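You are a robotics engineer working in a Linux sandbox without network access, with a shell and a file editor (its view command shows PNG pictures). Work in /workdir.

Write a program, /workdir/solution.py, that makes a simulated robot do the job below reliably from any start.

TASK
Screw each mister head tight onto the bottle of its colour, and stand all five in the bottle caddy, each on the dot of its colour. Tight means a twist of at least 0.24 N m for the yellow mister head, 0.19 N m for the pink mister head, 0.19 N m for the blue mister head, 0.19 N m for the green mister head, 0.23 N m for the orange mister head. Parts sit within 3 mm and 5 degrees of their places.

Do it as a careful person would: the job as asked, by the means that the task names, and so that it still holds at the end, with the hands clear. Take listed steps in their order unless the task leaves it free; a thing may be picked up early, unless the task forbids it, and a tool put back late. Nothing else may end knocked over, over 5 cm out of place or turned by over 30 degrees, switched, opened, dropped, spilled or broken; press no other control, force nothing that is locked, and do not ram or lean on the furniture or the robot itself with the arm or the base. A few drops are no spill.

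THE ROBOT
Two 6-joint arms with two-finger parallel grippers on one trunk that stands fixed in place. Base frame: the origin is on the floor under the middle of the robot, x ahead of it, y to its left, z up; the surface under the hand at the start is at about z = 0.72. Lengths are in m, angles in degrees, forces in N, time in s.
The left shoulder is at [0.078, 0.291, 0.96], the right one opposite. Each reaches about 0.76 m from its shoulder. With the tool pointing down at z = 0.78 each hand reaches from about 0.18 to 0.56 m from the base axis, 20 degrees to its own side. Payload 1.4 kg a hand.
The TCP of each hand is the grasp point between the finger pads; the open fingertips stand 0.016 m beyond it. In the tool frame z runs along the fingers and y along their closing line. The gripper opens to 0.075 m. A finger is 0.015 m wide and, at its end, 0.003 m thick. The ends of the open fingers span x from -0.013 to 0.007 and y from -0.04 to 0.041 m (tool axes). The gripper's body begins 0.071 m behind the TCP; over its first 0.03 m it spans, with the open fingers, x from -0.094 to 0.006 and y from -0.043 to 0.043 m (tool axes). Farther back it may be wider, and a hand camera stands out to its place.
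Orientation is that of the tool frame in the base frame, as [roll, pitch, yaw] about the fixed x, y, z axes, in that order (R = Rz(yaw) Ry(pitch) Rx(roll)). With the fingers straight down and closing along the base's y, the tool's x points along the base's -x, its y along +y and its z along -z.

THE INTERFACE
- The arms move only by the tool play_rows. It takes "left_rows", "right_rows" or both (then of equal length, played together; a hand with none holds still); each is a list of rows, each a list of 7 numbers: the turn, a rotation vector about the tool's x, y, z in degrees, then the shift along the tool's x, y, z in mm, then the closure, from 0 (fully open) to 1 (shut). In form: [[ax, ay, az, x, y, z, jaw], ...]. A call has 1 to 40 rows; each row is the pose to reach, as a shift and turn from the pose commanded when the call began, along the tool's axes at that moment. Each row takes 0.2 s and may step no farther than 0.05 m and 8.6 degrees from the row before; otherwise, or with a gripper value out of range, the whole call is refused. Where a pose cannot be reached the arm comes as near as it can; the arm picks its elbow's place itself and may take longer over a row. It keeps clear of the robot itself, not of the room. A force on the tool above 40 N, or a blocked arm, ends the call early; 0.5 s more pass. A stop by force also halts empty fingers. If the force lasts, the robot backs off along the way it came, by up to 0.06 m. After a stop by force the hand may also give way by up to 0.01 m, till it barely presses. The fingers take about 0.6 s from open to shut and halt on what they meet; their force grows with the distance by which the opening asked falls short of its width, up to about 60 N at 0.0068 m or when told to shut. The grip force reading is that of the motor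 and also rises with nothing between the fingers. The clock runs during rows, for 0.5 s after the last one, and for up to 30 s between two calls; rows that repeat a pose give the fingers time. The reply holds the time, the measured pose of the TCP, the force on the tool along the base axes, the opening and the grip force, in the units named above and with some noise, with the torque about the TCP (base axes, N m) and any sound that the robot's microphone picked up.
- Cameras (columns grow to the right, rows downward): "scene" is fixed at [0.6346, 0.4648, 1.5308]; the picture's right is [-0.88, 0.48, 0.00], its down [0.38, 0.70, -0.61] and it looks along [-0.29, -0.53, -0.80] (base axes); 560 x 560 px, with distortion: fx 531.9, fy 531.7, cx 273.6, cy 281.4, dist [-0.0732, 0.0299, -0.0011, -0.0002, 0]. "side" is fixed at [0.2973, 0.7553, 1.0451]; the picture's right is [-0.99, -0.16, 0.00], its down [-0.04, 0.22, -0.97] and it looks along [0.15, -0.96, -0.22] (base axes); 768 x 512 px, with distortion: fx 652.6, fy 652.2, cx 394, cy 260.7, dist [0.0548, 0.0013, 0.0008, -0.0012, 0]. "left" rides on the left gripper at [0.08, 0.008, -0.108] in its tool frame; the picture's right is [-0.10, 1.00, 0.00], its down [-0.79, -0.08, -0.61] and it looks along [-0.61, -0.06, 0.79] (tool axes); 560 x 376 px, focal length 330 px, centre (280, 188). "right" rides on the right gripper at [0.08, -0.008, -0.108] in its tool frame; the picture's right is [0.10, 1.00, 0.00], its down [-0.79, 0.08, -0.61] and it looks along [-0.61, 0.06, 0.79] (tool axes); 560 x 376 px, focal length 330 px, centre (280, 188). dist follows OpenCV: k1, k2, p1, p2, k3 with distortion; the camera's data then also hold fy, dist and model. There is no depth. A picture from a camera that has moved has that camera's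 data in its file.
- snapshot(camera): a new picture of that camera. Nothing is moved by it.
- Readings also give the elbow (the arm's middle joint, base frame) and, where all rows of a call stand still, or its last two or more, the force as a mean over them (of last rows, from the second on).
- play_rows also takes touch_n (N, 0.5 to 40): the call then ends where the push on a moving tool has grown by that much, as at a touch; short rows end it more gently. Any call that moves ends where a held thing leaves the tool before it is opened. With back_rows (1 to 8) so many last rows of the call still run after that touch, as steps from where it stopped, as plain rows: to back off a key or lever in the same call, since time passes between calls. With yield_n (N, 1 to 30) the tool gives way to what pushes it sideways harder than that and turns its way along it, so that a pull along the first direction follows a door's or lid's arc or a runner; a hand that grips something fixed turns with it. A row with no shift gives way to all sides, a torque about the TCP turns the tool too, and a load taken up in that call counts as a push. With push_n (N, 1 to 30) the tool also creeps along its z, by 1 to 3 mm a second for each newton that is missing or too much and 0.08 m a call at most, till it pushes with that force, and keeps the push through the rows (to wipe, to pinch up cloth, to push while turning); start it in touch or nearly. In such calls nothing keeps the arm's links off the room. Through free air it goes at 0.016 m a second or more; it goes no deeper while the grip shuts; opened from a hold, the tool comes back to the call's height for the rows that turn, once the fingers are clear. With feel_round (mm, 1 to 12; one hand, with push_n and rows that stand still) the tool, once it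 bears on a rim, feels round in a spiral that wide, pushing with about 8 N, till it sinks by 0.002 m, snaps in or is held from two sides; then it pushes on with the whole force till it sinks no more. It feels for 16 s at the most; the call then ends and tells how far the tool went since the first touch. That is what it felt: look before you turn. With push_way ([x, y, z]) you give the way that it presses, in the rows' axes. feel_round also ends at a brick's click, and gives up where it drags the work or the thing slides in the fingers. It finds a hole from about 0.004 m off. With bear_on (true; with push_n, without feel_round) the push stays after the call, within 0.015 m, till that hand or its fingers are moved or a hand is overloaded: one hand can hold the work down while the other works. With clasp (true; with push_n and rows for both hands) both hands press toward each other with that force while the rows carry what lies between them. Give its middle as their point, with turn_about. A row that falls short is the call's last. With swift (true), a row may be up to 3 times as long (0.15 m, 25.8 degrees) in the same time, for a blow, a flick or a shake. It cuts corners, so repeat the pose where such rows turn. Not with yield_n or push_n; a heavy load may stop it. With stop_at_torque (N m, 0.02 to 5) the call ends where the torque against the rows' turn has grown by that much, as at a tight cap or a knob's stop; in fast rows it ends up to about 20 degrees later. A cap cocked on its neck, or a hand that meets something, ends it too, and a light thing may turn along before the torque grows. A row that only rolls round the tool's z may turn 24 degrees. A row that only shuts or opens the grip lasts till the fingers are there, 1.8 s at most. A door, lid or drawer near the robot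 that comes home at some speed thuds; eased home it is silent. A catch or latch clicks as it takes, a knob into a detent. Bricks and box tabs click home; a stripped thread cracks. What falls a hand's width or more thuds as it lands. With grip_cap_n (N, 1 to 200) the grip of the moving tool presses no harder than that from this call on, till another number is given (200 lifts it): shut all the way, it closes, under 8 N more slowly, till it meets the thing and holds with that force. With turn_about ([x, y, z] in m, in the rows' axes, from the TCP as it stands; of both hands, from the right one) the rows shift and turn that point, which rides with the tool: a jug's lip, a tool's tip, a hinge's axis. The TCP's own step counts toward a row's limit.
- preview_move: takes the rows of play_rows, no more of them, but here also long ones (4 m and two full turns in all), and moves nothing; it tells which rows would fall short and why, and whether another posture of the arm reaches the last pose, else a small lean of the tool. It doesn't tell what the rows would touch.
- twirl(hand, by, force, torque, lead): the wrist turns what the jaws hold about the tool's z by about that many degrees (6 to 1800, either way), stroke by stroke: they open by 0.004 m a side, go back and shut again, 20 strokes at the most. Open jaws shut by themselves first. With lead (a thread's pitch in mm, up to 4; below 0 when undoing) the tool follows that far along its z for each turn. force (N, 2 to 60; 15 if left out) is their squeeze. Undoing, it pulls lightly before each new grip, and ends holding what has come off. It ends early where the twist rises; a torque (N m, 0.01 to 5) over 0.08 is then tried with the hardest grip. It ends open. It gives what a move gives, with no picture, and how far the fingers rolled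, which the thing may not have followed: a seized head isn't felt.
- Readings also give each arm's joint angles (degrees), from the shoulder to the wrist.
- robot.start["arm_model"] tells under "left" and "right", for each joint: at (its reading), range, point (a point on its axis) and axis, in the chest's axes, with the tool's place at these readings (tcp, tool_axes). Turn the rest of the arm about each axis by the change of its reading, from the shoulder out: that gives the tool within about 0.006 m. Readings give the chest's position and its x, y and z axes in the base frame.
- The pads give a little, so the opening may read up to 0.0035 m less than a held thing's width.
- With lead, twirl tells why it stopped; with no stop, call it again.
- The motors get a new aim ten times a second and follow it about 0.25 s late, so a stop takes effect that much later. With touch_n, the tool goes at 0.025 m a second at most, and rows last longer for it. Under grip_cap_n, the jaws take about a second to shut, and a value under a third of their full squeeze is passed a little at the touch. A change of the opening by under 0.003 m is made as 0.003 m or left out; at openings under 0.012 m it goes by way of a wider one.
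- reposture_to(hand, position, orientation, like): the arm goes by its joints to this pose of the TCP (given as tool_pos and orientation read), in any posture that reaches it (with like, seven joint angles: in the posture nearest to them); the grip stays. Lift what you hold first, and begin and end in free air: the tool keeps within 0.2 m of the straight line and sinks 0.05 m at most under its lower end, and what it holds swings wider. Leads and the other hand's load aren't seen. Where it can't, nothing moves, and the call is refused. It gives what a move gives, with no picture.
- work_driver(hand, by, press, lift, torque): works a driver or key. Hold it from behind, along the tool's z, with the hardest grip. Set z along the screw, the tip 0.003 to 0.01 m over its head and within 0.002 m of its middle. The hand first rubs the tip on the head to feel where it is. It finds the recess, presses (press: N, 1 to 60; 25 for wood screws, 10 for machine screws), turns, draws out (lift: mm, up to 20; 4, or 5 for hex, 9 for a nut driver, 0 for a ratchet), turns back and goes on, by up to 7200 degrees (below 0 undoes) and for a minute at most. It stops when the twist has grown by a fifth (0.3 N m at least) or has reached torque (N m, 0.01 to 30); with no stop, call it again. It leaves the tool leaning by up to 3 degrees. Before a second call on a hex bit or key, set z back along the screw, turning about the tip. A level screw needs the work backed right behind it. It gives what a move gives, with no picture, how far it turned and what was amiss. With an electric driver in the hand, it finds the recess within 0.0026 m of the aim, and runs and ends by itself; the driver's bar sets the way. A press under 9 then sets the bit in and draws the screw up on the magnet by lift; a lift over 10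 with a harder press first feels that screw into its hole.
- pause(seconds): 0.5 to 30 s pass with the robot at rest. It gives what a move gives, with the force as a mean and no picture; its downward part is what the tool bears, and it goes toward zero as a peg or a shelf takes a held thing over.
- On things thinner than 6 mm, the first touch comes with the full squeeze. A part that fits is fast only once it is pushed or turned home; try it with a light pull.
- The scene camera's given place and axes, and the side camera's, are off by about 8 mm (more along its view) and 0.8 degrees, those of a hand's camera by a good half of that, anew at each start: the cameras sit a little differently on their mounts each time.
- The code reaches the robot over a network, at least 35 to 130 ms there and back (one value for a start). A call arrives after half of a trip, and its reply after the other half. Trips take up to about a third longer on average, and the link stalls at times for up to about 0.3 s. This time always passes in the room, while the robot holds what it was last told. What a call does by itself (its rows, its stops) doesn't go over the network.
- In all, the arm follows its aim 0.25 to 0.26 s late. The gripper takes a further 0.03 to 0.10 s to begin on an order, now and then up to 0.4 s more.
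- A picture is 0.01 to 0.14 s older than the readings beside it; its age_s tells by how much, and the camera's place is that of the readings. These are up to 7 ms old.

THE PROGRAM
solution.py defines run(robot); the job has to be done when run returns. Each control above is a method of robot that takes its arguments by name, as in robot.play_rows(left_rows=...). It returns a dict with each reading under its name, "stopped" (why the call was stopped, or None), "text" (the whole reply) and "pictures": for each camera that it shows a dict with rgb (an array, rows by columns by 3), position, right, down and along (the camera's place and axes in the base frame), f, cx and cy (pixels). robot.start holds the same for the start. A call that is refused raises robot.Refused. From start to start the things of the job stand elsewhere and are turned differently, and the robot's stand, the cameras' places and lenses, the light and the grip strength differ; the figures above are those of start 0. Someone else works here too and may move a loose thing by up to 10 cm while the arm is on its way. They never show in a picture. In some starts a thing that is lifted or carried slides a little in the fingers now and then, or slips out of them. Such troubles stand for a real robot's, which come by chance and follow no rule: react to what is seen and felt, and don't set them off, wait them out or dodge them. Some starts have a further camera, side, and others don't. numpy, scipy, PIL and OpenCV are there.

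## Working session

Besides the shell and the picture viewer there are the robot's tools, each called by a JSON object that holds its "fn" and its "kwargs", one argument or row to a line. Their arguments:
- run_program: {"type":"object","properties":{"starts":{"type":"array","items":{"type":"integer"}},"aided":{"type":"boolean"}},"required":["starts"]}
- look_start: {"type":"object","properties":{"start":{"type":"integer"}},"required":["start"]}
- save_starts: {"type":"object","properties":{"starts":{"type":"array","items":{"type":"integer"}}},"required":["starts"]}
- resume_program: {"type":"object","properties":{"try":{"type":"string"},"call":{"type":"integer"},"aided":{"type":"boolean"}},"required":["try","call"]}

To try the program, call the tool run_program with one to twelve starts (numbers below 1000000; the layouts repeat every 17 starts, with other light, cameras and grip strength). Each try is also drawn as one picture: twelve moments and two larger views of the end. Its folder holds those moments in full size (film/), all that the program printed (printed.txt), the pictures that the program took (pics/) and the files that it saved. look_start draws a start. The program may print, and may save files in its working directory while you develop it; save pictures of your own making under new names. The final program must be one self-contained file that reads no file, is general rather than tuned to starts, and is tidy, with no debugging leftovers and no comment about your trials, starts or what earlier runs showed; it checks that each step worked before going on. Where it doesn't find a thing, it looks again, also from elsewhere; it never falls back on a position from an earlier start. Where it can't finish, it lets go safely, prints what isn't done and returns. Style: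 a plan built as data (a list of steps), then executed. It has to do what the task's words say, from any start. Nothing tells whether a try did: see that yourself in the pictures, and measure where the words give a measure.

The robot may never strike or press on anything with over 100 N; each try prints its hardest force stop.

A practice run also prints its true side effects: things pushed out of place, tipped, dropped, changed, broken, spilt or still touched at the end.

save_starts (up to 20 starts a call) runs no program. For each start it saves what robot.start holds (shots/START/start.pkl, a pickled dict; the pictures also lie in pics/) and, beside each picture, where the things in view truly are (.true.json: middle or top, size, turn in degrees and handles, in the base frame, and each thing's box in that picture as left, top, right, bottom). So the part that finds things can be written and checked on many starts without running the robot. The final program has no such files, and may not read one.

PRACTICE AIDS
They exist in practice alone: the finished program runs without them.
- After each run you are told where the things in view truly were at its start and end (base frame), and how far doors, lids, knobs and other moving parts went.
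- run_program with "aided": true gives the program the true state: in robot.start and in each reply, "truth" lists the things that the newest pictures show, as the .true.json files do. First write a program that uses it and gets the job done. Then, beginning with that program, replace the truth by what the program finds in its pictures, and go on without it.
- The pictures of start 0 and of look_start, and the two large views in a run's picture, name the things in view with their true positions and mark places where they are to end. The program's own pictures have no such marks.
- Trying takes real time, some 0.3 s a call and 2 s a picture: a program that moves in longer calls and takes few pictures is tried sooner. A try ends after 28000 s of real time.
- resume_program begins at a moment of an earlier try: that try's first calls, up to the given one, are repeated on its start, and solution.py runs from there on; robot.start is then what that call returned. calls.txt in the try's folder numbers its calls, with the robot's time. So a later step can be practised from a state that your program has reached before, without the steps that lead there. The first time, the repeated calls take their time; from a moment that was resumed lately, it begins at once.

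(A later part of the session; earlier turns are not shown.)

```bash
cd /workdir; cat src/d_*.py src/e_*.py
```

```text
# ---------------------------------------------------------------- moving

OPEN = 0.075
ROW_SHIFT, ROW_TURN, ROWS_PER_CALL = 0.03, 7.5, 22
TOO_COSTLY = 6
ARMS_APART = 0.012    # the robot itself keeps its arms about this far from each other
SIGHT_LINE = np.linspace([0, 0, -0.06, 0.03], [0, 0, -0.2, 0.01], 8)
UP = shift(z=1.0) - np.eye(4)    # pose + h * UP is the pose raised by h


def count_rows(poses, stride, degrees=ROW_TURN):
    """How many rows of at most this stride a smooth path through the poses needs."""
    steps = step_between(poses[:-1], poses[1:])
    longest = np.maximum(norm(steps[:, :3], axis=1) / stride, norm(steps[:, 3:], axis=1) / degrees).max()
    return max(1, math.ceil(longest * len(steps)))


def straining(margin):
    """A cost that is 1 at a joint's limit."""
    return np.exp(np.minimum(-margin / 4, 5))


def crowding(gap):
    """A cost that is 1 at a touch."""
    return np.exp(np.minimum(-gap / 0.004, 5))


class Arm:
    """One arm with its hand and camera. Its poses and joint angles are true ones, not readings."""

    def __init__(self, world, name):
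        self.world, self.name, self.side = world, name, 1 if name == "left" else -1
        self.given_mount = inv(self.read_pose()) @ camera_pose(world.reply["pictures"][name])
        self.shoulder, self.white = shift(0.06, 0.3 * self.side, 0.96), None
        self.calibrate(np.zeros(len(CALIBRATION_SLACK)))
        self.jaw = float(np.clip(1 - self.opening / OPEN, 0, 1))
        self.load = self.grip = self.how = None    # the thing held, the tool's pose in its frame, the grasp
        self.home = shift(0.25, 0.4 * self.side, 0.98) @ pointing(0)

    def calibrate(self, calibration):
        self.calibration, self.offsets = calibration, calibration[:6]
        self.mount = moved(self.given_mount, calibration[6:12])
        self.seat = moved(self.shoulder, calibration[12:]) @ inv(self.shoulder)

    def reading(self, key):
        return np.array(self.world.reply[f"{self.name}_{key}"])

    def read_pose(self):
        return make_pose(self.reading("tool_pos"), Rotation.from_euler("xyz", self.reading("orientation"), True))

    @property
    def other(self):
        return self.world.right if self.side == 1 else self.world.left

    @property
    def opening(self):
        return float(self.reading("gripper_width"))

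    def joints(self, tool=None):
        if tool is None:
            return solve_joints(self.side, self.read_pose()) + self.offsets
        return solve_joints(self.side, inv(self.seat) @ tool)

    def pose(self, joints=None):
        return self.seat @ link_poses(self.side, self.joints() if joints is None else joints)[-1]

    def margin(self, joints):
        """How far the readings are from the ends of their ranges, or the joints themselves from their stops."""
        return np.minimum(joint_margin(joints - self.offsets),
                          joint_margin(solve_joints(self.side, self.pose(joints))) + 2)

    def balls(self, joints, opening=None, loaded=True):
        """Balls (centre and radius) round the hand, the links and the load."""
        *links, tool = link_poses(self.side, joints)
        groups = [(tool, hand_balls(self.opening if opening is None else opening)), *zip(links, LINK_BALLS)]
        if loaded and self.load:
            groups.append((tool @ inv(self.grip), self.load.shape.balls))
        return np.concatenate([placed_balls(self.seat @ pose, balls) for pose, balls in groups], -2)

    def clearance(self, joints):
        """The least gap between the arm with its load and everything else."""
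        balls = self.balls(joints)
        return np.minimum(self.world.room_for(balls), self.apart(balls, self.other.joints()))

    def apart(self, balls, other_joints):
        return ball_distance(balls, self.other.balls(other_joints)) - ARMS_APART

    def strain(self, tools, opening, ignore):
        """What the tool poses cost, for being near the joints' limits and near things."""
        joints = self.joints(tools)
        cost = straining(self.margin(joints))
        within = cost < 3
        cost[within] += crowding(self.world.room_for(self.balls(joints[within], opening, loaded=False), ignore))
        return cost

    def play(self, poses, hold=0, **options):
        """Leads the tool through the poses, a row each; returns why it was stopped, or None."""
        readings = link_poses(self.side, self.joints(poses) - self.offsets)[-1]
        chunks = np.array_split(readings, math.ceil(len(readings) / ROWS_PER_CALL))
        for chunk in chunks:
            steps = step_between(np.eye(4), inv(self.read_pose()) @ chunk)
            lead_in = count_rows(np.array([self.read_pose(), chunk[0]]), ROW_SHIFT, 8.4)
            steps = np.vstack([np.linspace(0, steps[0], lead_in + 1)[1:-1], steps])
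            rows = np.c_[steps[:, 3:], 1000 * steps[:, :3], np.full(len(steps), self.jaw)].tolist()
            rows += rows[-1:] * hold * (chunk is chunks[-1])
            stopped = self.world.call("play_rows", **{f"{self.name}_rows": rows}, **options)
            if stopped:
                return stopped
        return None

    def follow(self, poses, hold=0, **options):
        stopped = self.play(poses, hold, **options)
        if self.load and self.opening < 0.008:
            raise self.world.lose(self.release(), f"slipped out of the {self.name} hand")
        if stopped:
            raise Trouble(f"the {self.name} arm was stopped: {stopped}")
        if "would meet the other arm" in self.world.reply["text"]:
            raise Trouble(f"the {self.name} arm found the other one in its way")

    def line(self, *goals, stride=0.015, **options):
        """Straight moves from goal to goal; rows are `stride` apart at most."""
        if self.margin(self.joints(np.array(goals))).min() < -6:
            raise Trouble(f"the {self.name} arm cannot reach that far")
        poses = []
        for start, goal in itertools.pairwise([self.pose(), *goals]):
            step, count = step_between(start, goal), count_rows(np.array([start, goal]), stride)
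            poses += [moved(start, step * (i + 1) / count) for i in range(count)]
        self.follow(np.array(poses), 1, **options)

    def settle(self, goal, tolerance=0.0012):
        """Takes out what sag and friction leave of a move."""
        for _ in range(5):
            error = step_between(self.pose(), goal)
            if norm(error[:2]) < tolerance and abs(error[2]) < 0.0015 and norm(error[3:]) < 1.2:
                return
            self.line(goal, stride=0.004)

    def turn_about(self, axis, degrees, feed=0.0, **options):
        """Turns the tool about the z of the pose `axis` and moves it along that by `feed`."""
        shares = np.linspace(0, 1, math.ceil(abs(degrees) / ROW_TURN) + 1)[1:]
        screw = turn(Z, degrees * shares) @ shift(z=feed * shares)
        return self.play(axis @ screw @ inv(axis) @ self.pose(), **options)

    def routes(self, goal):
        """Ways to the goal as lists of joint angles, the plainest first."""
        start, first, last = self.pose(), self.joints(), self.joints(goal)
        yield [first, last]
        for height in (0.86, 0.9, 0.94, 0.98, 1.01):
            leave, arrive = (self.joints(pose + max(0, height - pose[2, 3]) * UP) for pose in (start, goal))
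            yield from ([first, leave, last], [first, arrive, last], [first, leave, arrive, last])
        dice = np.random.default_rng(0)
        for spread in np.linspace(5, 45, 150):
            detour = dice.normal(0, spread, (2, 6))
            yield [first, first + (last - first) * 0.2 + detour[0], last + (first - last) * 0.2 + detour[1], last]

    def way_to(self, goal, tries=200):
        """The first route that keeps clear of the things, the trunk and the other arm, or one that nearly does."""
        ends = np.array([self.joints(), self.joints(goal)])
        gaps, least_margin = self.clearance(ends), min(1, *self.margin(ends)) - 0.5
        best, best_lack = None, -0.008
        for route in itertools.islice(self.routes(goal), tries if self.margin(ends[1]) > -6 else 0):
            path = np.vstack([np.linspace(a, b, 2 + int(abs(b - a).max() / 3)) for a, b in itertools.pairwise(route)])
            poses = self.pose(path)
            if self.margin(self.joints(poses)).min() < least_margin:
                continue
            walked = np.r_[0, np.cumsum(norm(np.diff(poses[:, :3, 3], axis=0), axis=1))]
            wanted = np.minimum(0.02, np.minimum(gaps[0] + 0.1 * walked, gaps[1] + 0.1 * (walked[-1] - walked)))
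            lack = (self.clearance(path) - wanted).min()
            if lack > best_lack:
                best, best_lack = route, lack
            if lack > -0.001:
                break
        return best

    def travel(self, goal):
        """A move through free air."""
        route = self.way_to(goal)
        if route is None:
            raise Trouble(f"the {self.name} arm finds no free way")
        legs = [np.linspace(a, b, 1 + count_rows(self.pose(np.linspace(a, b, 12)), ROW_SHIFT))[1:]
                for a, b in itertools.pairwise(route) if abs(b - a).max() > 0.05]
        if legs:
            self.follow(self.pose(np.vstack(legs)), 1)

    def park(self):
        if norm(step_between(self.pose(), self.home) / ([0.02] * 3 + [8] * 3)) > 1:
            self.travel(self.home)

    def open(self, opening=OPEN):
        self.jaw = 1 - opening / OPEN
        if abs(self.opening - opening) > 0.002:
            self.world.call("play_rows", **{f"{self.name}_rows": [[0] * 6 + [self.jaw]]})

    def shut(self, force):
        self.jaw = 1.0
        self.world.call("play_rows", **{f"{self.name}_rows": [[0] * 6 + [1.0]] * 2}, grip_cap_n=force)

    def hold(self, thing, how):
        self.load, self.grip, self.how = thing, inv(thing.pose) @ self.pose(), how
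        thing.holder, thing.support, thing.slack = self, None, IN_HAND

    def release(self):
        thing, self.load, self.grip = self.load, None, None
        thing.holder, thing.slack = None, PERCHED if thing.kind == "head" else ON_TABLE
        return thing

    def view(self):
        picture = self.world.robot.snapshot(camera=self.name)["pictures"][self.name]
        return View(self, picture, self.other)

    def watch(self, point, avoid=(), ignore=(), passing=None):
        """Goes where the camera sees the point well, and from another side than the directions `avoid`.

        It leaves room for the other hand to come to the poses `passing`.
        Returns the direction of the view, or None if there is none.
        """
        heading, slant, roll, distance = (a.ravel() for a in np.meshgrid(
            np.arange(-180, 180, 15), (20, 32, 44, 56, 68), (-50, -25, 0, 25, 50), (0.2, 0.25, 0.3, 0.36)))
        sights = shift(*point) @ pointing(heading, slant)
        tools = sights @ shift(z=-distance) @ turn(Z, roll) @ turn(Y, 22) @ shift(*-self.mount[:3, 3])
        joints = self.joints(tools)
        cost = straining(self.margin(joints)) + 3 * distance + abs(slant - 48) / 100
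        cost += abs(joints - self.joints(self.home))[:, 0] / 200
        for direction in avoid:
            cost += np.maximum(sights[:, :3, 2] @ direction, 0) ** 4
        best = np.argsort(cost)[:900]
        line = placed_balls(sights[best], SIGHT_LINE)
        free = np.minimum(ball_distance(line, self.other.balls(self.other.joints(), loaded=False)),
                          self.world.room_for(line, ignore))
        gap = self.clearance(joints[best])
        for pose in () if passing is None else passing:
            gap = np.minimum(gap, self.apart(self.balls(joints[best]), self.other.joints(pose)))
        cost[best] += crowding((gap - 0.015) / 3) - 25 * np.minimum(free, 0) + TOO_COSTLY * (gap < 0.01)
        for k in best[np.argsort(cost[best])][:30]:
            if cost[k] < TOO_COSTLY and self.way_to(tools[k], 16):
                self.travel(tools[k])
                print("   watch", self.name, cost[k].round(2), heading[k], slant[k], roll[k], distance[k])
                return sights[k, :3, 2]
        return None


# ---------------------------------------------------------------- knowing where things are

# Tool poses (x, y, z, heading, pitch, roll) that cover the table and turn every joint far enough to calibrate it.
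SCAN = {"left": [(0.27, 0.34, 0.98, -110, -10, 5), (0.35, 0.21, 0.98, -65, 5, 15), (0.32, -0.01, 1.03, -135, -25, 30),
                 (0.40, -0.05, 0.97, -85, 30, -10), (0.30, -0.04, 1.00, 50, -10, -5),
                 (0.38, 0.05, 0.99, 50, -25, -25), (0.43, 0.18, 0.95, 90, 10, -5), (0.36, 0.18, 0.98, 0, 15, 0)],
        "right": [(0.28, -0.19, 0.96, -30, -15, 15), (0.38, -0.14, 0.95, -10, 35, -30), (0.31, 0.03, 0.96, 5, 10, 30),
                  (0.44, -0.09, 0.95, 50, 5, -15), (0.39, 0.00, 0.99, 110, 5, -15), (0.45, -0.07, 0.96, 120, 5, -10),
                  (0.30, -0.18, 0.96, 100, -25, -30)]}
SCAN_OFFSETS = ((0, 0, 0), (0.05, 0, -0.01), (-0.04, 0, 0.02))
UNEXPLORED = [0.55, 0, 0.79, 0.4, 0.6, 0.08, 0.01]


class World:
    """The robot, its latest readings and what is known of the things on the table."""

    def __init__(self, robot):
        self.robot, self.reply = robot, robot.start
        self.left, self.right = Arm(self, "left"), Arm(self, "right")
        self.arms, self.fixed_blocks = (self.left, self.right), TRUNK
        self.things, self.cells, self.near_edge = {}, {}, None
        self.lost = [Thing(kind, colour, shape(colour), standing(WORK_AREA.mean(0)), slack) for colour in TIGHT
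                     for kind, shape, slack in (("bottle", bottle_shape, ON_TABLE), ("head", head_shape, PERCHED))]
        self.scan_offsets = itertools.cycle(SCAN_OFFSETS)

    def the(self, kind, colour=None):
        if (kind, colour) not in self.things:
            raise Trouble(f"the {kind} has not been found")
        return self.things[kind, colour]

    def add(self, thing):
        self.things[thing.key] = thing
        self.lost = [other for other in self.lost if other is not thing]
        return thing

    def lose(self, thing, why="is not where it was"):
        """Forgets where the thing is, and returns the trouble to raise for that."""
        self.lost.append(self.things.pop(thing.key))
        thing.support = None
        return Trouble(f"{thing} {why}")

    def seated(self, colour):
        """Whether the head of that colour sits on its bottle's neck."""
        offset = (inv(self.the("bottle", colour).pose) @ self.the("head", colour).pose)[:3, 3]
        return norm(offset[:2]) < 0.006 and abs(offset[2] - COLLAR_TIGHT) < 0.009

    def call(self, control, **arguments):
        """Runs a control, keeps its readings and returns why it was stopped, or None."""
        try:
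            self.reply = getattr(self.robot, control)(**arguments)
        except self.robot.Refused as refusal:
            raise Trouble(f"a move was refused: {refusal}") from refusal
        for arm in self.arms:
            if arm.load:
                arm.load.pose = arm.pose() @ inv(arm.grip)
        return self.reply["stopped"]

    def room_for(self, balls, ignore=()):
        """The least gap between sets of balls (..., n, 4) and whatever stands still."""
        centres = balls[..., :3]
        distance = np.minimum(block_distance(self.fixed_blocks, centres), centres[..., 2] - TABLE)
        for thing in self.things.values():
            if thing not in ignore and not thing.holder:
                local = apply(inv(thing.pose), centres)
                near = norm(local, axis=-1) < 0.24
                distance[near] = np.minimum(distance[near], block_distance(thing.shape.blocks, local[near]))
        return (distance - balls[..., 3]).min(-1, initial=1)

    @contextlib.contextmanager
    def keeping_out_of(self, block):
        self.fixed_blocks = np.vstack([TRUNK, block])
        try:
            yield
        finally:
            self.fixed_blocks = TRUNK

    def free_arms(self):
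        return [arm for arm in self.arms if not arm.load]

    def scan(self):
        """Pictures of the whole table by the free hands, each time from slightly other places."""
        views, offset = [], next(self.scan_offsets)
        with self.keeping_out_of(UNEXPLORED):
            for arm in self.free_arms():
                arm.other.park()
                arm.open()
                for *position, heading, pitch, roll in SCAN[arm.name]:
                    pose = shift(*np.add(position, offset)) @ pointing(heading, pitch) @ turn(X, -roll)
                    if arm.margin(arm.joints(pose)) > 3 and arm.way_to(pose):
                        arm.travel(pose)
                        views.append(arm.view())
                if arm.white is None:
                    arm.white = white_point([view.rgb for view in views if view.arm is arm])
        return views

    def survey(self):
        """Finds the things as they were set out, and calibrates both arms and their cameras."""
        views = []
        for _ in SCAN_OFFSETS:
            views += self.scan()
            self.discover(views)
            seen = fit(views, list(self.things.values()), (60, 24, 8), calibrate=True)
            for thing in set(self.things.values()) - seen:
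                self.lose(thing)
            self.lost = [thing for thing in self.lost if thing.kind != "caddy"]
            if not self.lost and ("caddy", None) in self.things:
                break
        self.near_edge = min(thing.xy[0] for thing in (self.the("caddy"), *self.things.values())) - 0.005
        posts = np.array([thing.xy for thing in self.things.values() if thing.kind == "head"])
        if len(posts):
            self.add(Thing("stand", None, stand_shape(posts - posts.mean(0)), standing(posts.mean(0))))

    def discover(self, views):
        """Adds each missing thing, upright, where most of the views agree on it."""
        if ("caddy", None) not in self.things:
            score, pose, self.cells = max((caddy_candidate(view) for view in views), key=lambda c: c[0])
            if score > MATCHED:
                self.add(Thing("caddy", None, caddy_shape(self.cells), pose))
        for thing in self.lost:
            found = [c for view in views for c in candidates(view, thing) if c[0] > MATCHED]
            if found:
                scores, poses = (np.array(column) for column in zip(*found))
                agree = norm(poses[:, None, :2, 3] - poses[:, :2, 3], axis=2) < 0.04
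                agree &= abs(wrap(yaw_of(poses)[:, None] - yaw_of(poses))) < 40
                thing.pose = poses[(agree @ (scores - 0.45) ** 2 + 0.1 * scores).argmax()]
                self.add(thing)

    def look(self, *arms, wanted=()):
        """Takes a picture with each arm and returns the things seen in them.

        Those that are wanted or held are brought up to date, others only where they have been moved.
        """
        views, things = [arm.view() for arm in arms], list(self.things.values())
        before = {thing: thing.pose for thing in things}
        seen = fit(views, things, (28, 8))
        missed = [thing for thing in things if thing not in seen and thing.colour
                  and not (thing.holder or thing.support or thing.fallen)
                  and (thing in wanted or thing.kind != "head" and any(self.in_plain_view(v, thing) for v in views))]
        if [thing for thing in missed if self.find_again(views, thing)]:
            seen |= fit(views, things, (14, 6), least_edges=45)
        displaced = {thing for thing in seen if norm(thing.xy - before[thing][:2, 3]) > 0.015}
        updated = {thing for thing in seen if thing.holder or thing in wanted or thing in displaced}
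        for thing in things:
            if thing not in updated and thing.support not in updated:
                thing.pose = before[thing]
        for thing in displaced & set(wanted):
            if thing.kind == "head" and not (thing.holder or thing.fallen):
                self.follow_stand(thing, before[thing])
        for arm in self.arms:
            if arm.load in seen:
                arm.grip = inv(arm.load.pose) @ arm.pose()
        return seen

    def follow_stand(self, head, old_pose):
        """A head found upright away from its post has gone there with the stand and the heads still in it."""
        stand = self.the("stand")

        def on_post(pose):
            return block_distance(stand.shape.blocks, (inv(stand.pose) @ pose)[:3, 3]) < 0

        if on_post(old_pose) and not on_post(head.pose):
            others = [thing for thing in self.things.values()
                      if thing.kind == "head" and not thing.holder and on_post(thing.pose)]
            for thing in [stand, *others]:
                thing.pose = shift(*head.xy - old_pose[:2, 3]) @ thing.pose

    def in_plain_view(self, view, thing):
        mask = view.open_for(thing, self.things.values())
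        return match(view, thing.shape, thing.pose, thing.colour, mask, 0)[0] is not None

    @staticmethod
    def find_again(views, thing):
        """Searches the views for a thing that stands elsewhere, and moves it there if it is found."""
        found = [c for view in views for c in candidates(view, thing, near=thing.xy)]
        score, pose = max(found, key=lambda c: c[0], default=(0, None))
        if score > 0.62:
            thing.pose = pose
        return score > 0.62

    def viewpoints(self, point, ignore=()):
        """Takes the free hands to four views of the point, one after the other, and yields the arm each time."""
        tried, arms = [], sorted(self.free_arms(), key=lambda arm: -arm.side * point[1])
        for arm in (arm for arm in arms for _ in range(4 // len(arms))):
            arm.other.park()
            arm.open()
            direction = arm.watch(point, tried, ignore)
            if direction is not None:
                tried.append(direction)
                yield arm

    def search(self, thing, *along):
        """Looks for a thing, and others along with it, from several sides."""
        for arm in self.viewpoints(thing.pose[:3, 3] + [0, 0, 0.03], [thing]):
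            if self.look(arm, wanted=[thing, *along]) >= {thing, *along}:
                return
        raise self.lose(thing)

    def locate(self, thing):
        """Finds a lost thing anywhere on the table, however it lies."""
        for arm in self.arms:
            arm.park()
        views, others = self.scan(), list(self.things.values())
        if thing.kind == "caddy":
            group = [thing, *(other for other in others if other.support)]
            if thing in fit(views, group, (130, 60, 24, 8), hiding=set(others) - set(group)):
                return self.add(thing)
        for spot in colour_spots(views, thing, others) if thing.colour else ():
            with self.keeping_out_of([*spot, 0.07, 0.07, 0.04, 0.07]):
                views = [arm.view() for arm in self.viewpoints(spot)]
            for closer in colour_spots(views, Thing(*thing.key, thing.shape, shift(*spot)), others)[:1]:
                score, pose = recognise(views, thing, closer, others)
                print("   recognise", thing, score, pose[:3, 3], tilt_of(pose))
                if score > 0.55:
                    thing.pose, thing.slack, thing.fallen = pose, PERCHED, tilt_of(pose) > 12
                    return self.add(thing)
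        raise Trouble(f"{thing} was not found")
```

```bash
cd /workdir; cat src/f_*.py src/g_*.py
```

```text
# ---------------------------------------------------------------- picking and placing

# Height of the grip on the thing, the opening before it, the squeeze, the width it should find, the first lift.
Grasp = namedtuple("Grasp", "height opening force width lift")
GRASPS = {"bottle": Grasp(0.08, 0.06, 40, 0.031, 0.045),
          "head": Grasp(0.0405, 0.042, 60, 0.018, 0.09),
          "mister": Grasp(COLLAR_TIGHT + 0.0405, 0.042, 60, 0.018, 0.045)}
BACK_OFF = 0.055
GUARD = 18    # N of push that end a move toward a thing

Carry = namedtuple("Carry", "cost arm grip source twist goal")


def grips_on(thing, pitches):
    """Poses of the tool in the thing's frame, and a small cost for each."""
    headings = np.arange(0, 360, 20) if thing.kind == "bottle" else (0, 180)
    heading, pitch = (a.ravel() for a in np.meshgrid(headings, pitches))
    height = GRASPS[thing.kind].height - (0.0001 * abs(pitch) if thing.kind == "bottle" else 0)
    return shift(z=height) @ pointing(heading, pitch), 0.005 * abs(pitch)


def visit_costs(arm, thing, poses, grips, twists=(0,)):
    """What it costs to lift the thing from each pose, or to set it down there: [pose, grip, twist]."""
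    grasp, shares = GRASPS[thing.kind], np.array([0.3, 0.65, 1])
    raised = poses[:, None, None] @ shift(z=grasp.lift * shares) @ turn(Z, np.outer(twists, shares))
    carried = arm.strain(raised[:, None] @ grips[:, None, None], grasp.width, [thing]).max(-1)
    backed_off = (poses[:, None] @ grips)[:, :, None] @ shift(z=[0, -BACK_OFF / 2, -BACK_OFF])
    empty = arm.strain(backed_off, grasp.opening, [thing]).max(-1)
    nozzle = thing.shape.balls[thing.shape.balls[:, 0] > 0.022]
    swing = crowding(arm.world.room_for(placed_balls(raised, nozzle), [thing])).max(-1)
    return carried + empty[..., None] + swing[:, None] + 0.002 * np.abs(twists)


def plan_carry(arms, thing, goals, dislike=None, sources=None, source_costs=0.0, pitches=(0, 10, 20, 30, 40, 50, -15)):
    """The best arm and grip to take the thing from one of the sources to one of the goals.

    Without sources it starts from where it is, and in the grip it is in if it is held.
    The shutting fingers may spin a head a little in its stand, and it may be twisted as it is lifted.
    dislike(goal, grip) adds to the cost.
    """
    held = sources is None and thing.holder
    twists = (0, 25, -25, 50, -50) if thing.kind == "head" else (0,)
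    if sources is None:
        spins = np.array([0, 15, -15] if thing.kind == "head" and not held else [0])
        sources, source_costs = thing.pose @ turn(Z, spins), 0.02 * abs(spins)
    carries = []
    for arm in [thing.holder] if held else [arm for arm in arms if arm.load in (None, thing)]:
        grips, costs = (arm.grip[None], np.zeros(1)) if held else grips_on(thing, pitches)
        picks = np.zeros((1, 1, 1)) if held else visit_costs(arm, thing, sources, grips, twists)
        picks = picks + np.reshape(source_costs, (-1, 1, 1)) + costs[:, None]
        best = np.argsort(picks.min((0, 2)))[:16]
        picks, grips = picks[:, best], grips[best]
        places = visit_costs(arm, thing, goals, grips)[..., 0] + (dislike(goals[:, None], grips) if dislike else 0)
        totals = picks.min((0, 2)) + places.min(0)
        k = totals.argmin()
        source, twist = np.unravel_index(picks[:, k].argmin(), (len(picks), picks.shape[2]))
        carries.append(Carry(totals[k], arm, grips[k], sources[source], twists[twist], goals[places[:, k].argmin()]))
    return min(carries, key=lambda carry: carry.cost, default=Carry(math.inf, *[None] * 5))


def has_moved(thing, before):
    turned = 0 if thing.kind == "bottle" else abs(wrap(yaw_of(thing.pose) - yaw_of(before)))
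    return norm(thing.xy - before[:2, 3]) > 0.012 or turned > 15


def grasp(world, thing, plan):
    """Looks at the thing from close by and shuts a hand on it; plan() gives the carry, which is returned."""
    for _ in range(5):
        carry, before = plan(), thing.pose
        if carry.cost > TOO_COSTLY:
            raise Trouble(f"no way to carry {thing} was found")
        if thing.holder:
            return carry
        arm, how, spin = carry.arm, GRASPS[thing.kind], inv(before) @ carry.source
        arm.other.park()
        arm.travel(carry.source @ carry.grip @ shift(z=-BACK_OFF))
        arm.open(how.opening)
        if thing not in world.look(arm, wanted=[thing]):
            world.search(thing)
        elif not has_moved(thing, before):
            goal = thing.pose @ spin @ carry.grip
            arm.line(goal @ shift(z=-0.04), goal, stride=0.01, touch_n=GUARD)
            arm.settle(goal)
            arm.shut(how.force)
            if abs(arm.opening - how.width) < 0.004:
                thing.pose = thing.taken_from = thing.pose @ spin
                arm.hold(thing)
                return carry
            arm.open(max(how.opening, min(OPEN, arm.opening + 0.01)))
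            arm.line(goal @ shift(z=-BACK_OFF))
    raise Trouble(f"{thing} could not be grasped")


def pick_up(world, thing, plan):
    """Grasps and lifts the thing, unless it is held already."""
    held = thing.holder
    carry = grasp(world, thing, plan)
    if not held:
        lifted = thing.pose @ shift(z=GRASPS[thing.kind].lift) @ turn(Z, carry.twist)
        carry.arm.line(lifted @ carry.arm.grip, stride=0.012)
    return carry


def hover(arm, goal):
    arm.other.park()
    arm.travel((goal + GRASPS[arm.load.kind].lift * UP) @ arm.grip)


def lower(arm, goal):
    """Sets the load down on the goal, which is just below it."""
    arm.line((goal + 0.003 * UP) @ arm.grip, stride=0.01)
    arm.settle((goal + 0.003 * UP) @ arm.grip)
    arm.line((goal - 0.0005 * UP) @ arm.grip, stride=0.002)


def let_go(arm, height):
    """Opens the hand and backs away from a load that stands at this height."""
    thing = arm.release()
    thing.pose = standing(thing.xy, yaw_of(thing.pose), height)
    arm.open(GRASPS[thing.kind].opening)
    arm.line(arm.pose() @ shift(z=-BACK_OFF), stride=0.012)


def set_down(world, arm, goal):
    """Stands the load on the table and sees that it stays standing."""
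    thing = arm.load
    hover(arm, goal)
    world.look(arm)
    lower(arm, goal)
    let_go(arm, TABLE)
    if thing not in world.look(arm, wanted=[thing]):
        world.search(thing)


def line_up(world, arm, support, goal, stages):
    """Lowers the load toward goal(), a pose on the support, correcting it by both cameras.

    Each stage gives a height over the goal and how far off the load may be there.
    """
    thing, before = arm.load, support.pose
    tried = [(arm.pose() @ arm.mount)[:3, 2]]

    def tool(height):
        return (goal() + height * UP) @ arm.grip

    def watch():
        passing = [tool(height) for height in np.linspace(0, stages[0][0], 3)] + [tool(0) @ shift(z=-BACK_OFF)]
        tried.append(arm.other.watch(goal()[:3, 3] + [0, 0, 0.04], tried, [support], passing))

    watch()
    for height, tolerance in stages:
        if abs(arm.pose() - tool(height))[2, 3] > 0.008:
            arm.line(tool(height + 0.004), stride=0.01)
        for _ in range(6):
            arm.settle(tool(height), 0.6 * tolerance)
            seen = world.look(arm, arm.other, wanted=[support])
            if has_moved(support, before):
                raise Trouble(f"{support} has been moved")
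            error = step_between(thing.pose, goal() + height * UP)
            if not seen >= {thing, support}:
                watch()
            elif norm(error[:2]) < tolerance and abs(error[2]) < 0.002 and norm(error[3:5]) < 2:
                break
        else:
            raise Trouble(f"{thing} could not be lined up with {support}")


# ---------------------------------------------------------------- the job

THREAD_PITCH = 0.004
STROKE = np.arange(140, -51, -10)    # headings of the right hand while it turns a head on the table
THREAD_HOLDS = 170                   # turn after which a bottle can be lifted by its head
TRIAL_LIFT = 0.03
ALL_YAWS = np.arange(-180, 180, 15)

# Where a mister is tightened: tilted so that the left hand holds it from the side and the right has a long stroke.
IN_AIR = make_pose([0.388, -0.054, 0.975], Rotation.from_rotvec([31, -35, 0], degrees=True)) @ shift(z=-0.037)
AIR_STROKE = np.arange(136, -65, -5)
SIDE_GRIP = shift(z=0.019) @ pointing(-94, 90)
SPARE_TORQUE = 0.25
ON_DOT = 0.0022


def spot_costs(world, thing, spots):
    """What it costs to screw a head on at each of these places."""
    ignore = [thing, world.things.get(("head", thing.colour))]
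    height = COLLAR_RESTING + GRASPS["head"].height
    tools = standing(spots.T)[:, None] @ shift(z=height) @ pointing(STROKE[::3])
    footprint = np.c_[spots, np.full((len(spots), 2), (TABLE + 0.06, 0.03))][:, None]
    return (world.right.strain(tools, GRASPS["head"].opening, ignore).max(-1)
            + crowding(world.room_for(footprint - [0, 0, 0.03, 0.03], [thing]) - 0.042))


def work_spot(world, thing):
    """A free place on the table, no nearer to its edge than the things stood."""
    spots = np.array(list(itertools.product(world.near_edge + np.arange(0, 0.2, 0.01), np.arange(-0.1, 0.12, 0.01))))
    return spots[(spot_costs(world, thing, spots) + 0.3 * abs(spots[:, 1])).argmin()]


def survey(world, _):
    if world.near_edge is None:
        world.survey()


def bring_bottle(world, colour):
    bottle = world.things.get(("bottle", colour))
    if ("mister", colour) in world.things or world.seated(colour):
        return
    if not bottle.holder and spot_costs(world, bottle, bottle.xy[None])[0] < 0.5:
        return
    carry = pick_up(world, bottle, lambda: plan_carry(world.arms, bottle, standing(work_spot(world, bottle), ALL_YAWS)))
    set_down(world, carry.arm, carry.goal)


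def seat_head(world, colour):
    if ("mister", colour) in world.things or world.seated(colour):
        return
    bottle, head = world.things["bottle", colour], world.things["head", colour]

    def seat(yaw):
        return standing(bottle.xy, yaw, TABLE + COLLAR_RESTING)

    def regrasps(goal, grip):
        lost = (STROKE[0] + 5 - yaw_of(goal @ grip @ DOWN)) % 360
        return 0.25 * (lost > 25) + 0.4 * (lost % 180 > 25)

    carry = pick_up(world, head, lambda: plan_carry([world.right], head, seat(STROKE[0] + ALL_YAWS), regrasps))
    arm, yaw = carry.arm, yaw_of(carry.goal)
    hover(arm, seat(yaw))
    line_up(world, arm, bottle, lambda: seat(yaw), [(0.085, 0.002), (0.015, 0.0018)])
    lower(arm, seat(yaw) - 0.001 * UP)
    world.look(arm, arm.other, wanted=[bottle])
    if not world.seated(colour):
        raise Trouble(f"{head} does not sit on its bottle")


def stroke_plan(world, head):
    """The upright grip on a seated head that leaves the right hand the longest stroke."""
    grips, _ = grips_on(head, [0])
    grip = min(grips, key=lambda grip: (STROKE[0] + 8 - yaw_of(head.pose @ grip @ DOWN)) % 360)
    cost = world.right.strain(head.pose @ grip @ shift(z=[0, -BACK_OFF]), GRASPS["head"].opening, [head]).max()
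    return Carry(cost, world.right, grip, head.pose, 0, head.pose)


def bottle_hangs_on(world, bottle, head, hanging):
    """Whether the left camera sees the bottle's band at the pose `hanging` rather than on the table."""
    tried, tool = [], world.right.pose()
    for _ in range(4):
        tried.append(world.left.watch(hanging[:3, 3] + [0, 0, 0.03], tried, [bottle], [tool, tool - TRIAL_LIFT * UP]))
        view = world.left.view()
        view.develop()
        mask = view.open_for(bottle, world.things.values())
        came, stayed = (match(view, bottle.shape, pose, bottle.colour, mask, 8)[0] or 0
                        for pose in (hanging, standing(head.xy)))
        print("   lift check", came, stayed)
        if abs(came - stayed) > 0.3:
            break
    return came > stayed


def start_thread(world, colour):
    """Turns the head while pressing it down; the bottle stays behind by its friction on the table."""
    if ("mister", colour) in world.things:
        return
    bottle, head, arm = world.things["bottle", colour], world.things["head", colour], world.right
    arm.other.park()
    for _ in range(4):
        heading = yaw_of(arm.pose() @ DOWN)
        if head.holder and (tilt_of(arm.pose() @ DOWN) > 6 or heading < STROKE[-1] + 30):
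            let_go(arm, head.pose[2, 3])
        grasp(world, head, lambda: stroke_plan(world, head))
        degrees = min(yaw_of(arm.pose() @ DOWN) - STROKE[-1], THREAD_HOLDS + 30 - head.turned)
        if degrees > 5:
            arm.follow(np.array([arm.pose()] * 3), push_n=10)
            arm.turn_about(standing(head.xy), -degrees, push_n=10)
            head.turned += degrees
        if head.turned >= THREAD_HOLDS:
            break
    arm.line(arm.pose() + TRIAL_LIFT * UP, stride=0.008)
    bottle.pose = standing(head.xy)
    raised = head.pose @ shift(z=-COLLAR_RESTING + 0.0015)
    if not bottle_hangs_on(world, bottle, head, raised):
        head.turned = 0
        lower(arm, standing(bottle.xy, yaw_of(head.pose), TABLE + COLLAR_RESTING))
        raise Trouble(f"the thread of {head} has not caught")
    del world.things["bottle", colour], world.things["head", colour]
    mister = world.add(Thing("mister", colour, mister_shape(colour, COLLAR_RESTING - 0.0015), raised))
    mister.turned = arm.release().turned
    arm.hold(mister)


def twist_felt(world, mister):
    """The lesser of the torques about the mister's axis that the two hands feel."""
    axis = mister.pose[:3, 2]
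    return min(axis @ world.right.reading("moment"), -axis @ world.left.reading("moment"))


def tighten(world, colour):
    mister, left, right = world.things["mister", colour], world.left, world.right
    if mister.tight:
        return
    pick_up(world, mister, lambda: plan_carry([right], mister, mister.pose[None], pitches=[0]))
    left.park()
    left.open()
    for stroke in range(4):
        flip = yaw_of(right.grip @ DOWN)
        tools = IN_AIR @ turn(Z, AIR_STROKE - flip) @ right.grip
        tools = tools[right.margin(right.joints(tools)) > 3]
        if stroke == 0:
            right.travel(tools[0])
            left.travel(IN_AIR @ SIDE_GRIP @ shift(z=-0.07))
        else:
            back = yaw_of(inv(mister.pose) @ tools[0] @ inv(right.grip)) % 360
            right.turn_about(mister.pose, back)
            right.line(tools[0])
        if mister not in world.look(left, right):
            raise Trouble(f"{mister} is not seen in the hand")
        goal = mister.pose @ turn(Z, -yaw_of(inv(IN_AIR) @ mister.pose)) @ SIDE_GRIP
        left.line(goal, stride=0.012)
        left.settle(goal)
        left.shut(60)
        if abs(left.opening - 0.054) > 0.006:
            raise Trouble(f"the left hand missed {mister}")
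        degrees, before = 5 * (len(tools) - 1) - 15, mister.pose
        stopped = right.turn_about(mister.pose, -degrees, -THREAD_PITCH * degrees / 360, stop_at_torque=0.35)
        mister.turned += -yaw_of(inv(before) @ mister.pose) % 360
        print("   stroke", mister.turned, twist_felt(world, mister))
        for _ in range(16 if stopped else 0):
            right.turn_about(mister.pose, -3, hold=2)
            print("   proof", mister.pose[:3, 2] @ right.reading("moment"), mister.pose[:3, 2] @ left.reading("moment"))
            mister.tight = twist_felt(world, mister) > TIGHT[colour] + SPARE_TORQUE
            if mister.tight or right.margin(right.joints()) < 1:
                break
        left.open()
        left.line(left.pose() @ shift(z=-0.07))
        if mister.tight:
            break
    else:
        raise Trouble(f"{mister} does not come tight")
    head = mister.pose @ shift(z=COLLAR_RESTING - 0.0015)
    mister.shape, mister.pose = mister_shape(colour, COLLAR_TIGHT), head @ shift(z=-COLLAR_TIGHT)
    right.hold(mister)
    left.park()


def dot(world, colour, yaw=0.0):
    return standing(apply(world.caddy.pose, np.array([[*world.cells[colour], 0]]))[0], yaw, TABLE + CADDY_FLOOR)


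def off_dot(world, mister):
    return norm(mister.xy - dot(world, mister.colour)[:2, 3])


def stand_in_caddy(world, colour):
    mister = world.things["mister", colour]
    if mister.placed:
        return
    others = np.array([dot(world, other)[:2, 3] for other in TIGHT if other != colour])

    def in_the_way(goal, _):
        return crowding(norm((goal @ shift(x=0.045))[..., None, :2, 3] - others, axis=-1).min(-1) - 0.04)

    def plan(**options):
        return plan_carry(world.arms, mister, dot(world, colour, ALL_YAWS), in_the_way, **options)

    if mister.holder and plan().cost > 0.6:
        spots = standing(work_spot(world, mister), ALL_YAWS)
        regrasp = plan(sources=spots, source_costs=visit_costs(mister.holder, mister, spots, mister.holder.grip[None]))
        if regrasp.cost < plan().cost:
            set_down(world, mister.holder, regrasp.source)
    carry = pick_up(world, mister, plan)
    arm, yaw = carry.arm, yaw_of(carry.goal)
    hover(arm, carry.goal)
    line_up(world, arm, world.caddy, lambda: dot(world, colour, yaw), [(0.045, 0.002), (0.0012, 0.0014)])
    let_go(arm, TABLE + CADDY_FLOOR)
    mister.support = world.caddy
    if not world.look(arm, arm.other, wanted=[mister, world.caddy]) >= {mister, world.caddy}:
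        world.search(mister, world.caddy)
    print("   off dot", off_dot(world, mister))
    mister.placed = off_dot(world, mister) < ON_DOT
    if not mister.placed:
        raise Trouble(f"{mister} stands {1000 * off_dot(world, mister):.1f} mm off its dot")


def inspect(world, _):
    """Looks at each mister in the caddy once more, since the hands have worked next to it."""
    unchecked, tried = {thing for thing in world.things.values() if thing.placed}, []
    for arm in world.arms * 2:
        if unchecked:
            arm.other.park()
            arm.open()
            middle = np.mean([mister.pose[:3, 3] for mister in unchecked], 0)
            tried.append(arm.watch(middle + [0, 0, 0.05], tried, [world.caddy, *unchecked]))
            seen = world.look(arm, wanted=[world.caddy, *unchecked])
            unchecked -= {mister for mister in seen if world.caddy in seen and mister in unchecked
                          and off_dot(world, mister) < ON_DOT + 0.0004}
    for mister in unchecked:
        mister.placed = False
    if unchecked:
        raise Trouble(", ".join(f"{mister} is not seen on its dot" for mister in unchecked))


def clear_hands(world, _):
    for arm in world.arms:
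        arm.park()


Step = namedtuple("Step", "action colour")
PLAN = [Step(survey, None),
        *(Step(action, colour) for colour in TIGHT
          for action in (bring_bottle, seat_head, start_thread, tighten, stand_in_caddy)),
        Step(inspect, None),
        Step(clear_hands, None)]
ATTEMPTS = 6


def get_clear(world):
    """After a trouble: empty hands open and back off, and a low load is lifted straight up."""
    for arm in sorted(world.arms, key=lambda arm: bool(arm.load)):
        if not arm.load:
            if arm.jaw == 1:
                arm.open(np.clip(arm.opening + 0.02, GRASPS["head"].opening, OPEN))
            if arm.clearance(arm.joints()) < 0.008:
                arm.line(arm.pose() @ shift(z=-BACK_OFF), stride=0.01)
        elif arm.clearance(arm.joints()) < 0.004 and tilt_of(arm.load.pose) < 15:
            floor = TABLE + (COLLAR_RESTING if arm.load.kind == "head" else CADDY_FLOOR)
            arm.line(arm.pose() + max(0, floor + GRASPS[arm.load.kind].lift - arm.load.pose[2, 3]) * UP, stride=0.01)


def put_away(world, arm):
    """Frees a hand: a head goes back to where it came from, anything else to a free place on the table."""
    thing = arm.load
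    with contextlib.suppress(Trouble):
        spots = standing(work_spot(world, thing), ALL_YAWS)
        hover(arm, thing.taken_from if thing.kind == "head" else plan_carry([arm], thing, spots).goal)
    with contextlib.suppress(Trouble):
        lowest = placed_balls(thing.pose, thing.shape.balls) @ [0, 0, 1, -1]
        arm.line(arm.pose() + (TABLE - lowest.min()) * UP, stride=0.008, touch_n=6)
    with contextlib.suppress(Trouble):
        if arm.load:
            let_go(arm, thing.pose[2, 3])


def execute(world, plan):
    """Does the steps in turn. After a trouble it begins again, and each step skips what is done already.

    A colour, or another step, that keeps failing is given up.
    """
    troubles, index = Counter(), 0
    while index < len(plan) and troubles[survey] < ATTEMPTS:
        action, colour = plan[index]
        index += 1
        try:
            if troubles[colour or action] < ATTEMPTS:
                action(world, colour)
        except Trouble as trouble:
            print(f"{action.__name__.replace('_', ' ')}: {trouble}")
            troubles[colour or action] += 1
            index = 0
            with contextlib.suppress(Trouble):
                get_clear(world)
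            for arm in world.arms:
                if arm.load and troubles[colour or action] == ATTEMPTS:
                    put_away(world, arm)


def run(robot):
    world = World(robot)
    execute(world, PLAN)
    for colour in TIGHT:
        mister = world.things.get(("mister", colour))
        if not (mister and mister.tight):
            print(f"Not done: the {colour} head is not screwed tight onto its bottle.")
        if not (mister and mister.placed):
            print(f"Not done: the {colour} mister does not stand on its dot.")
```

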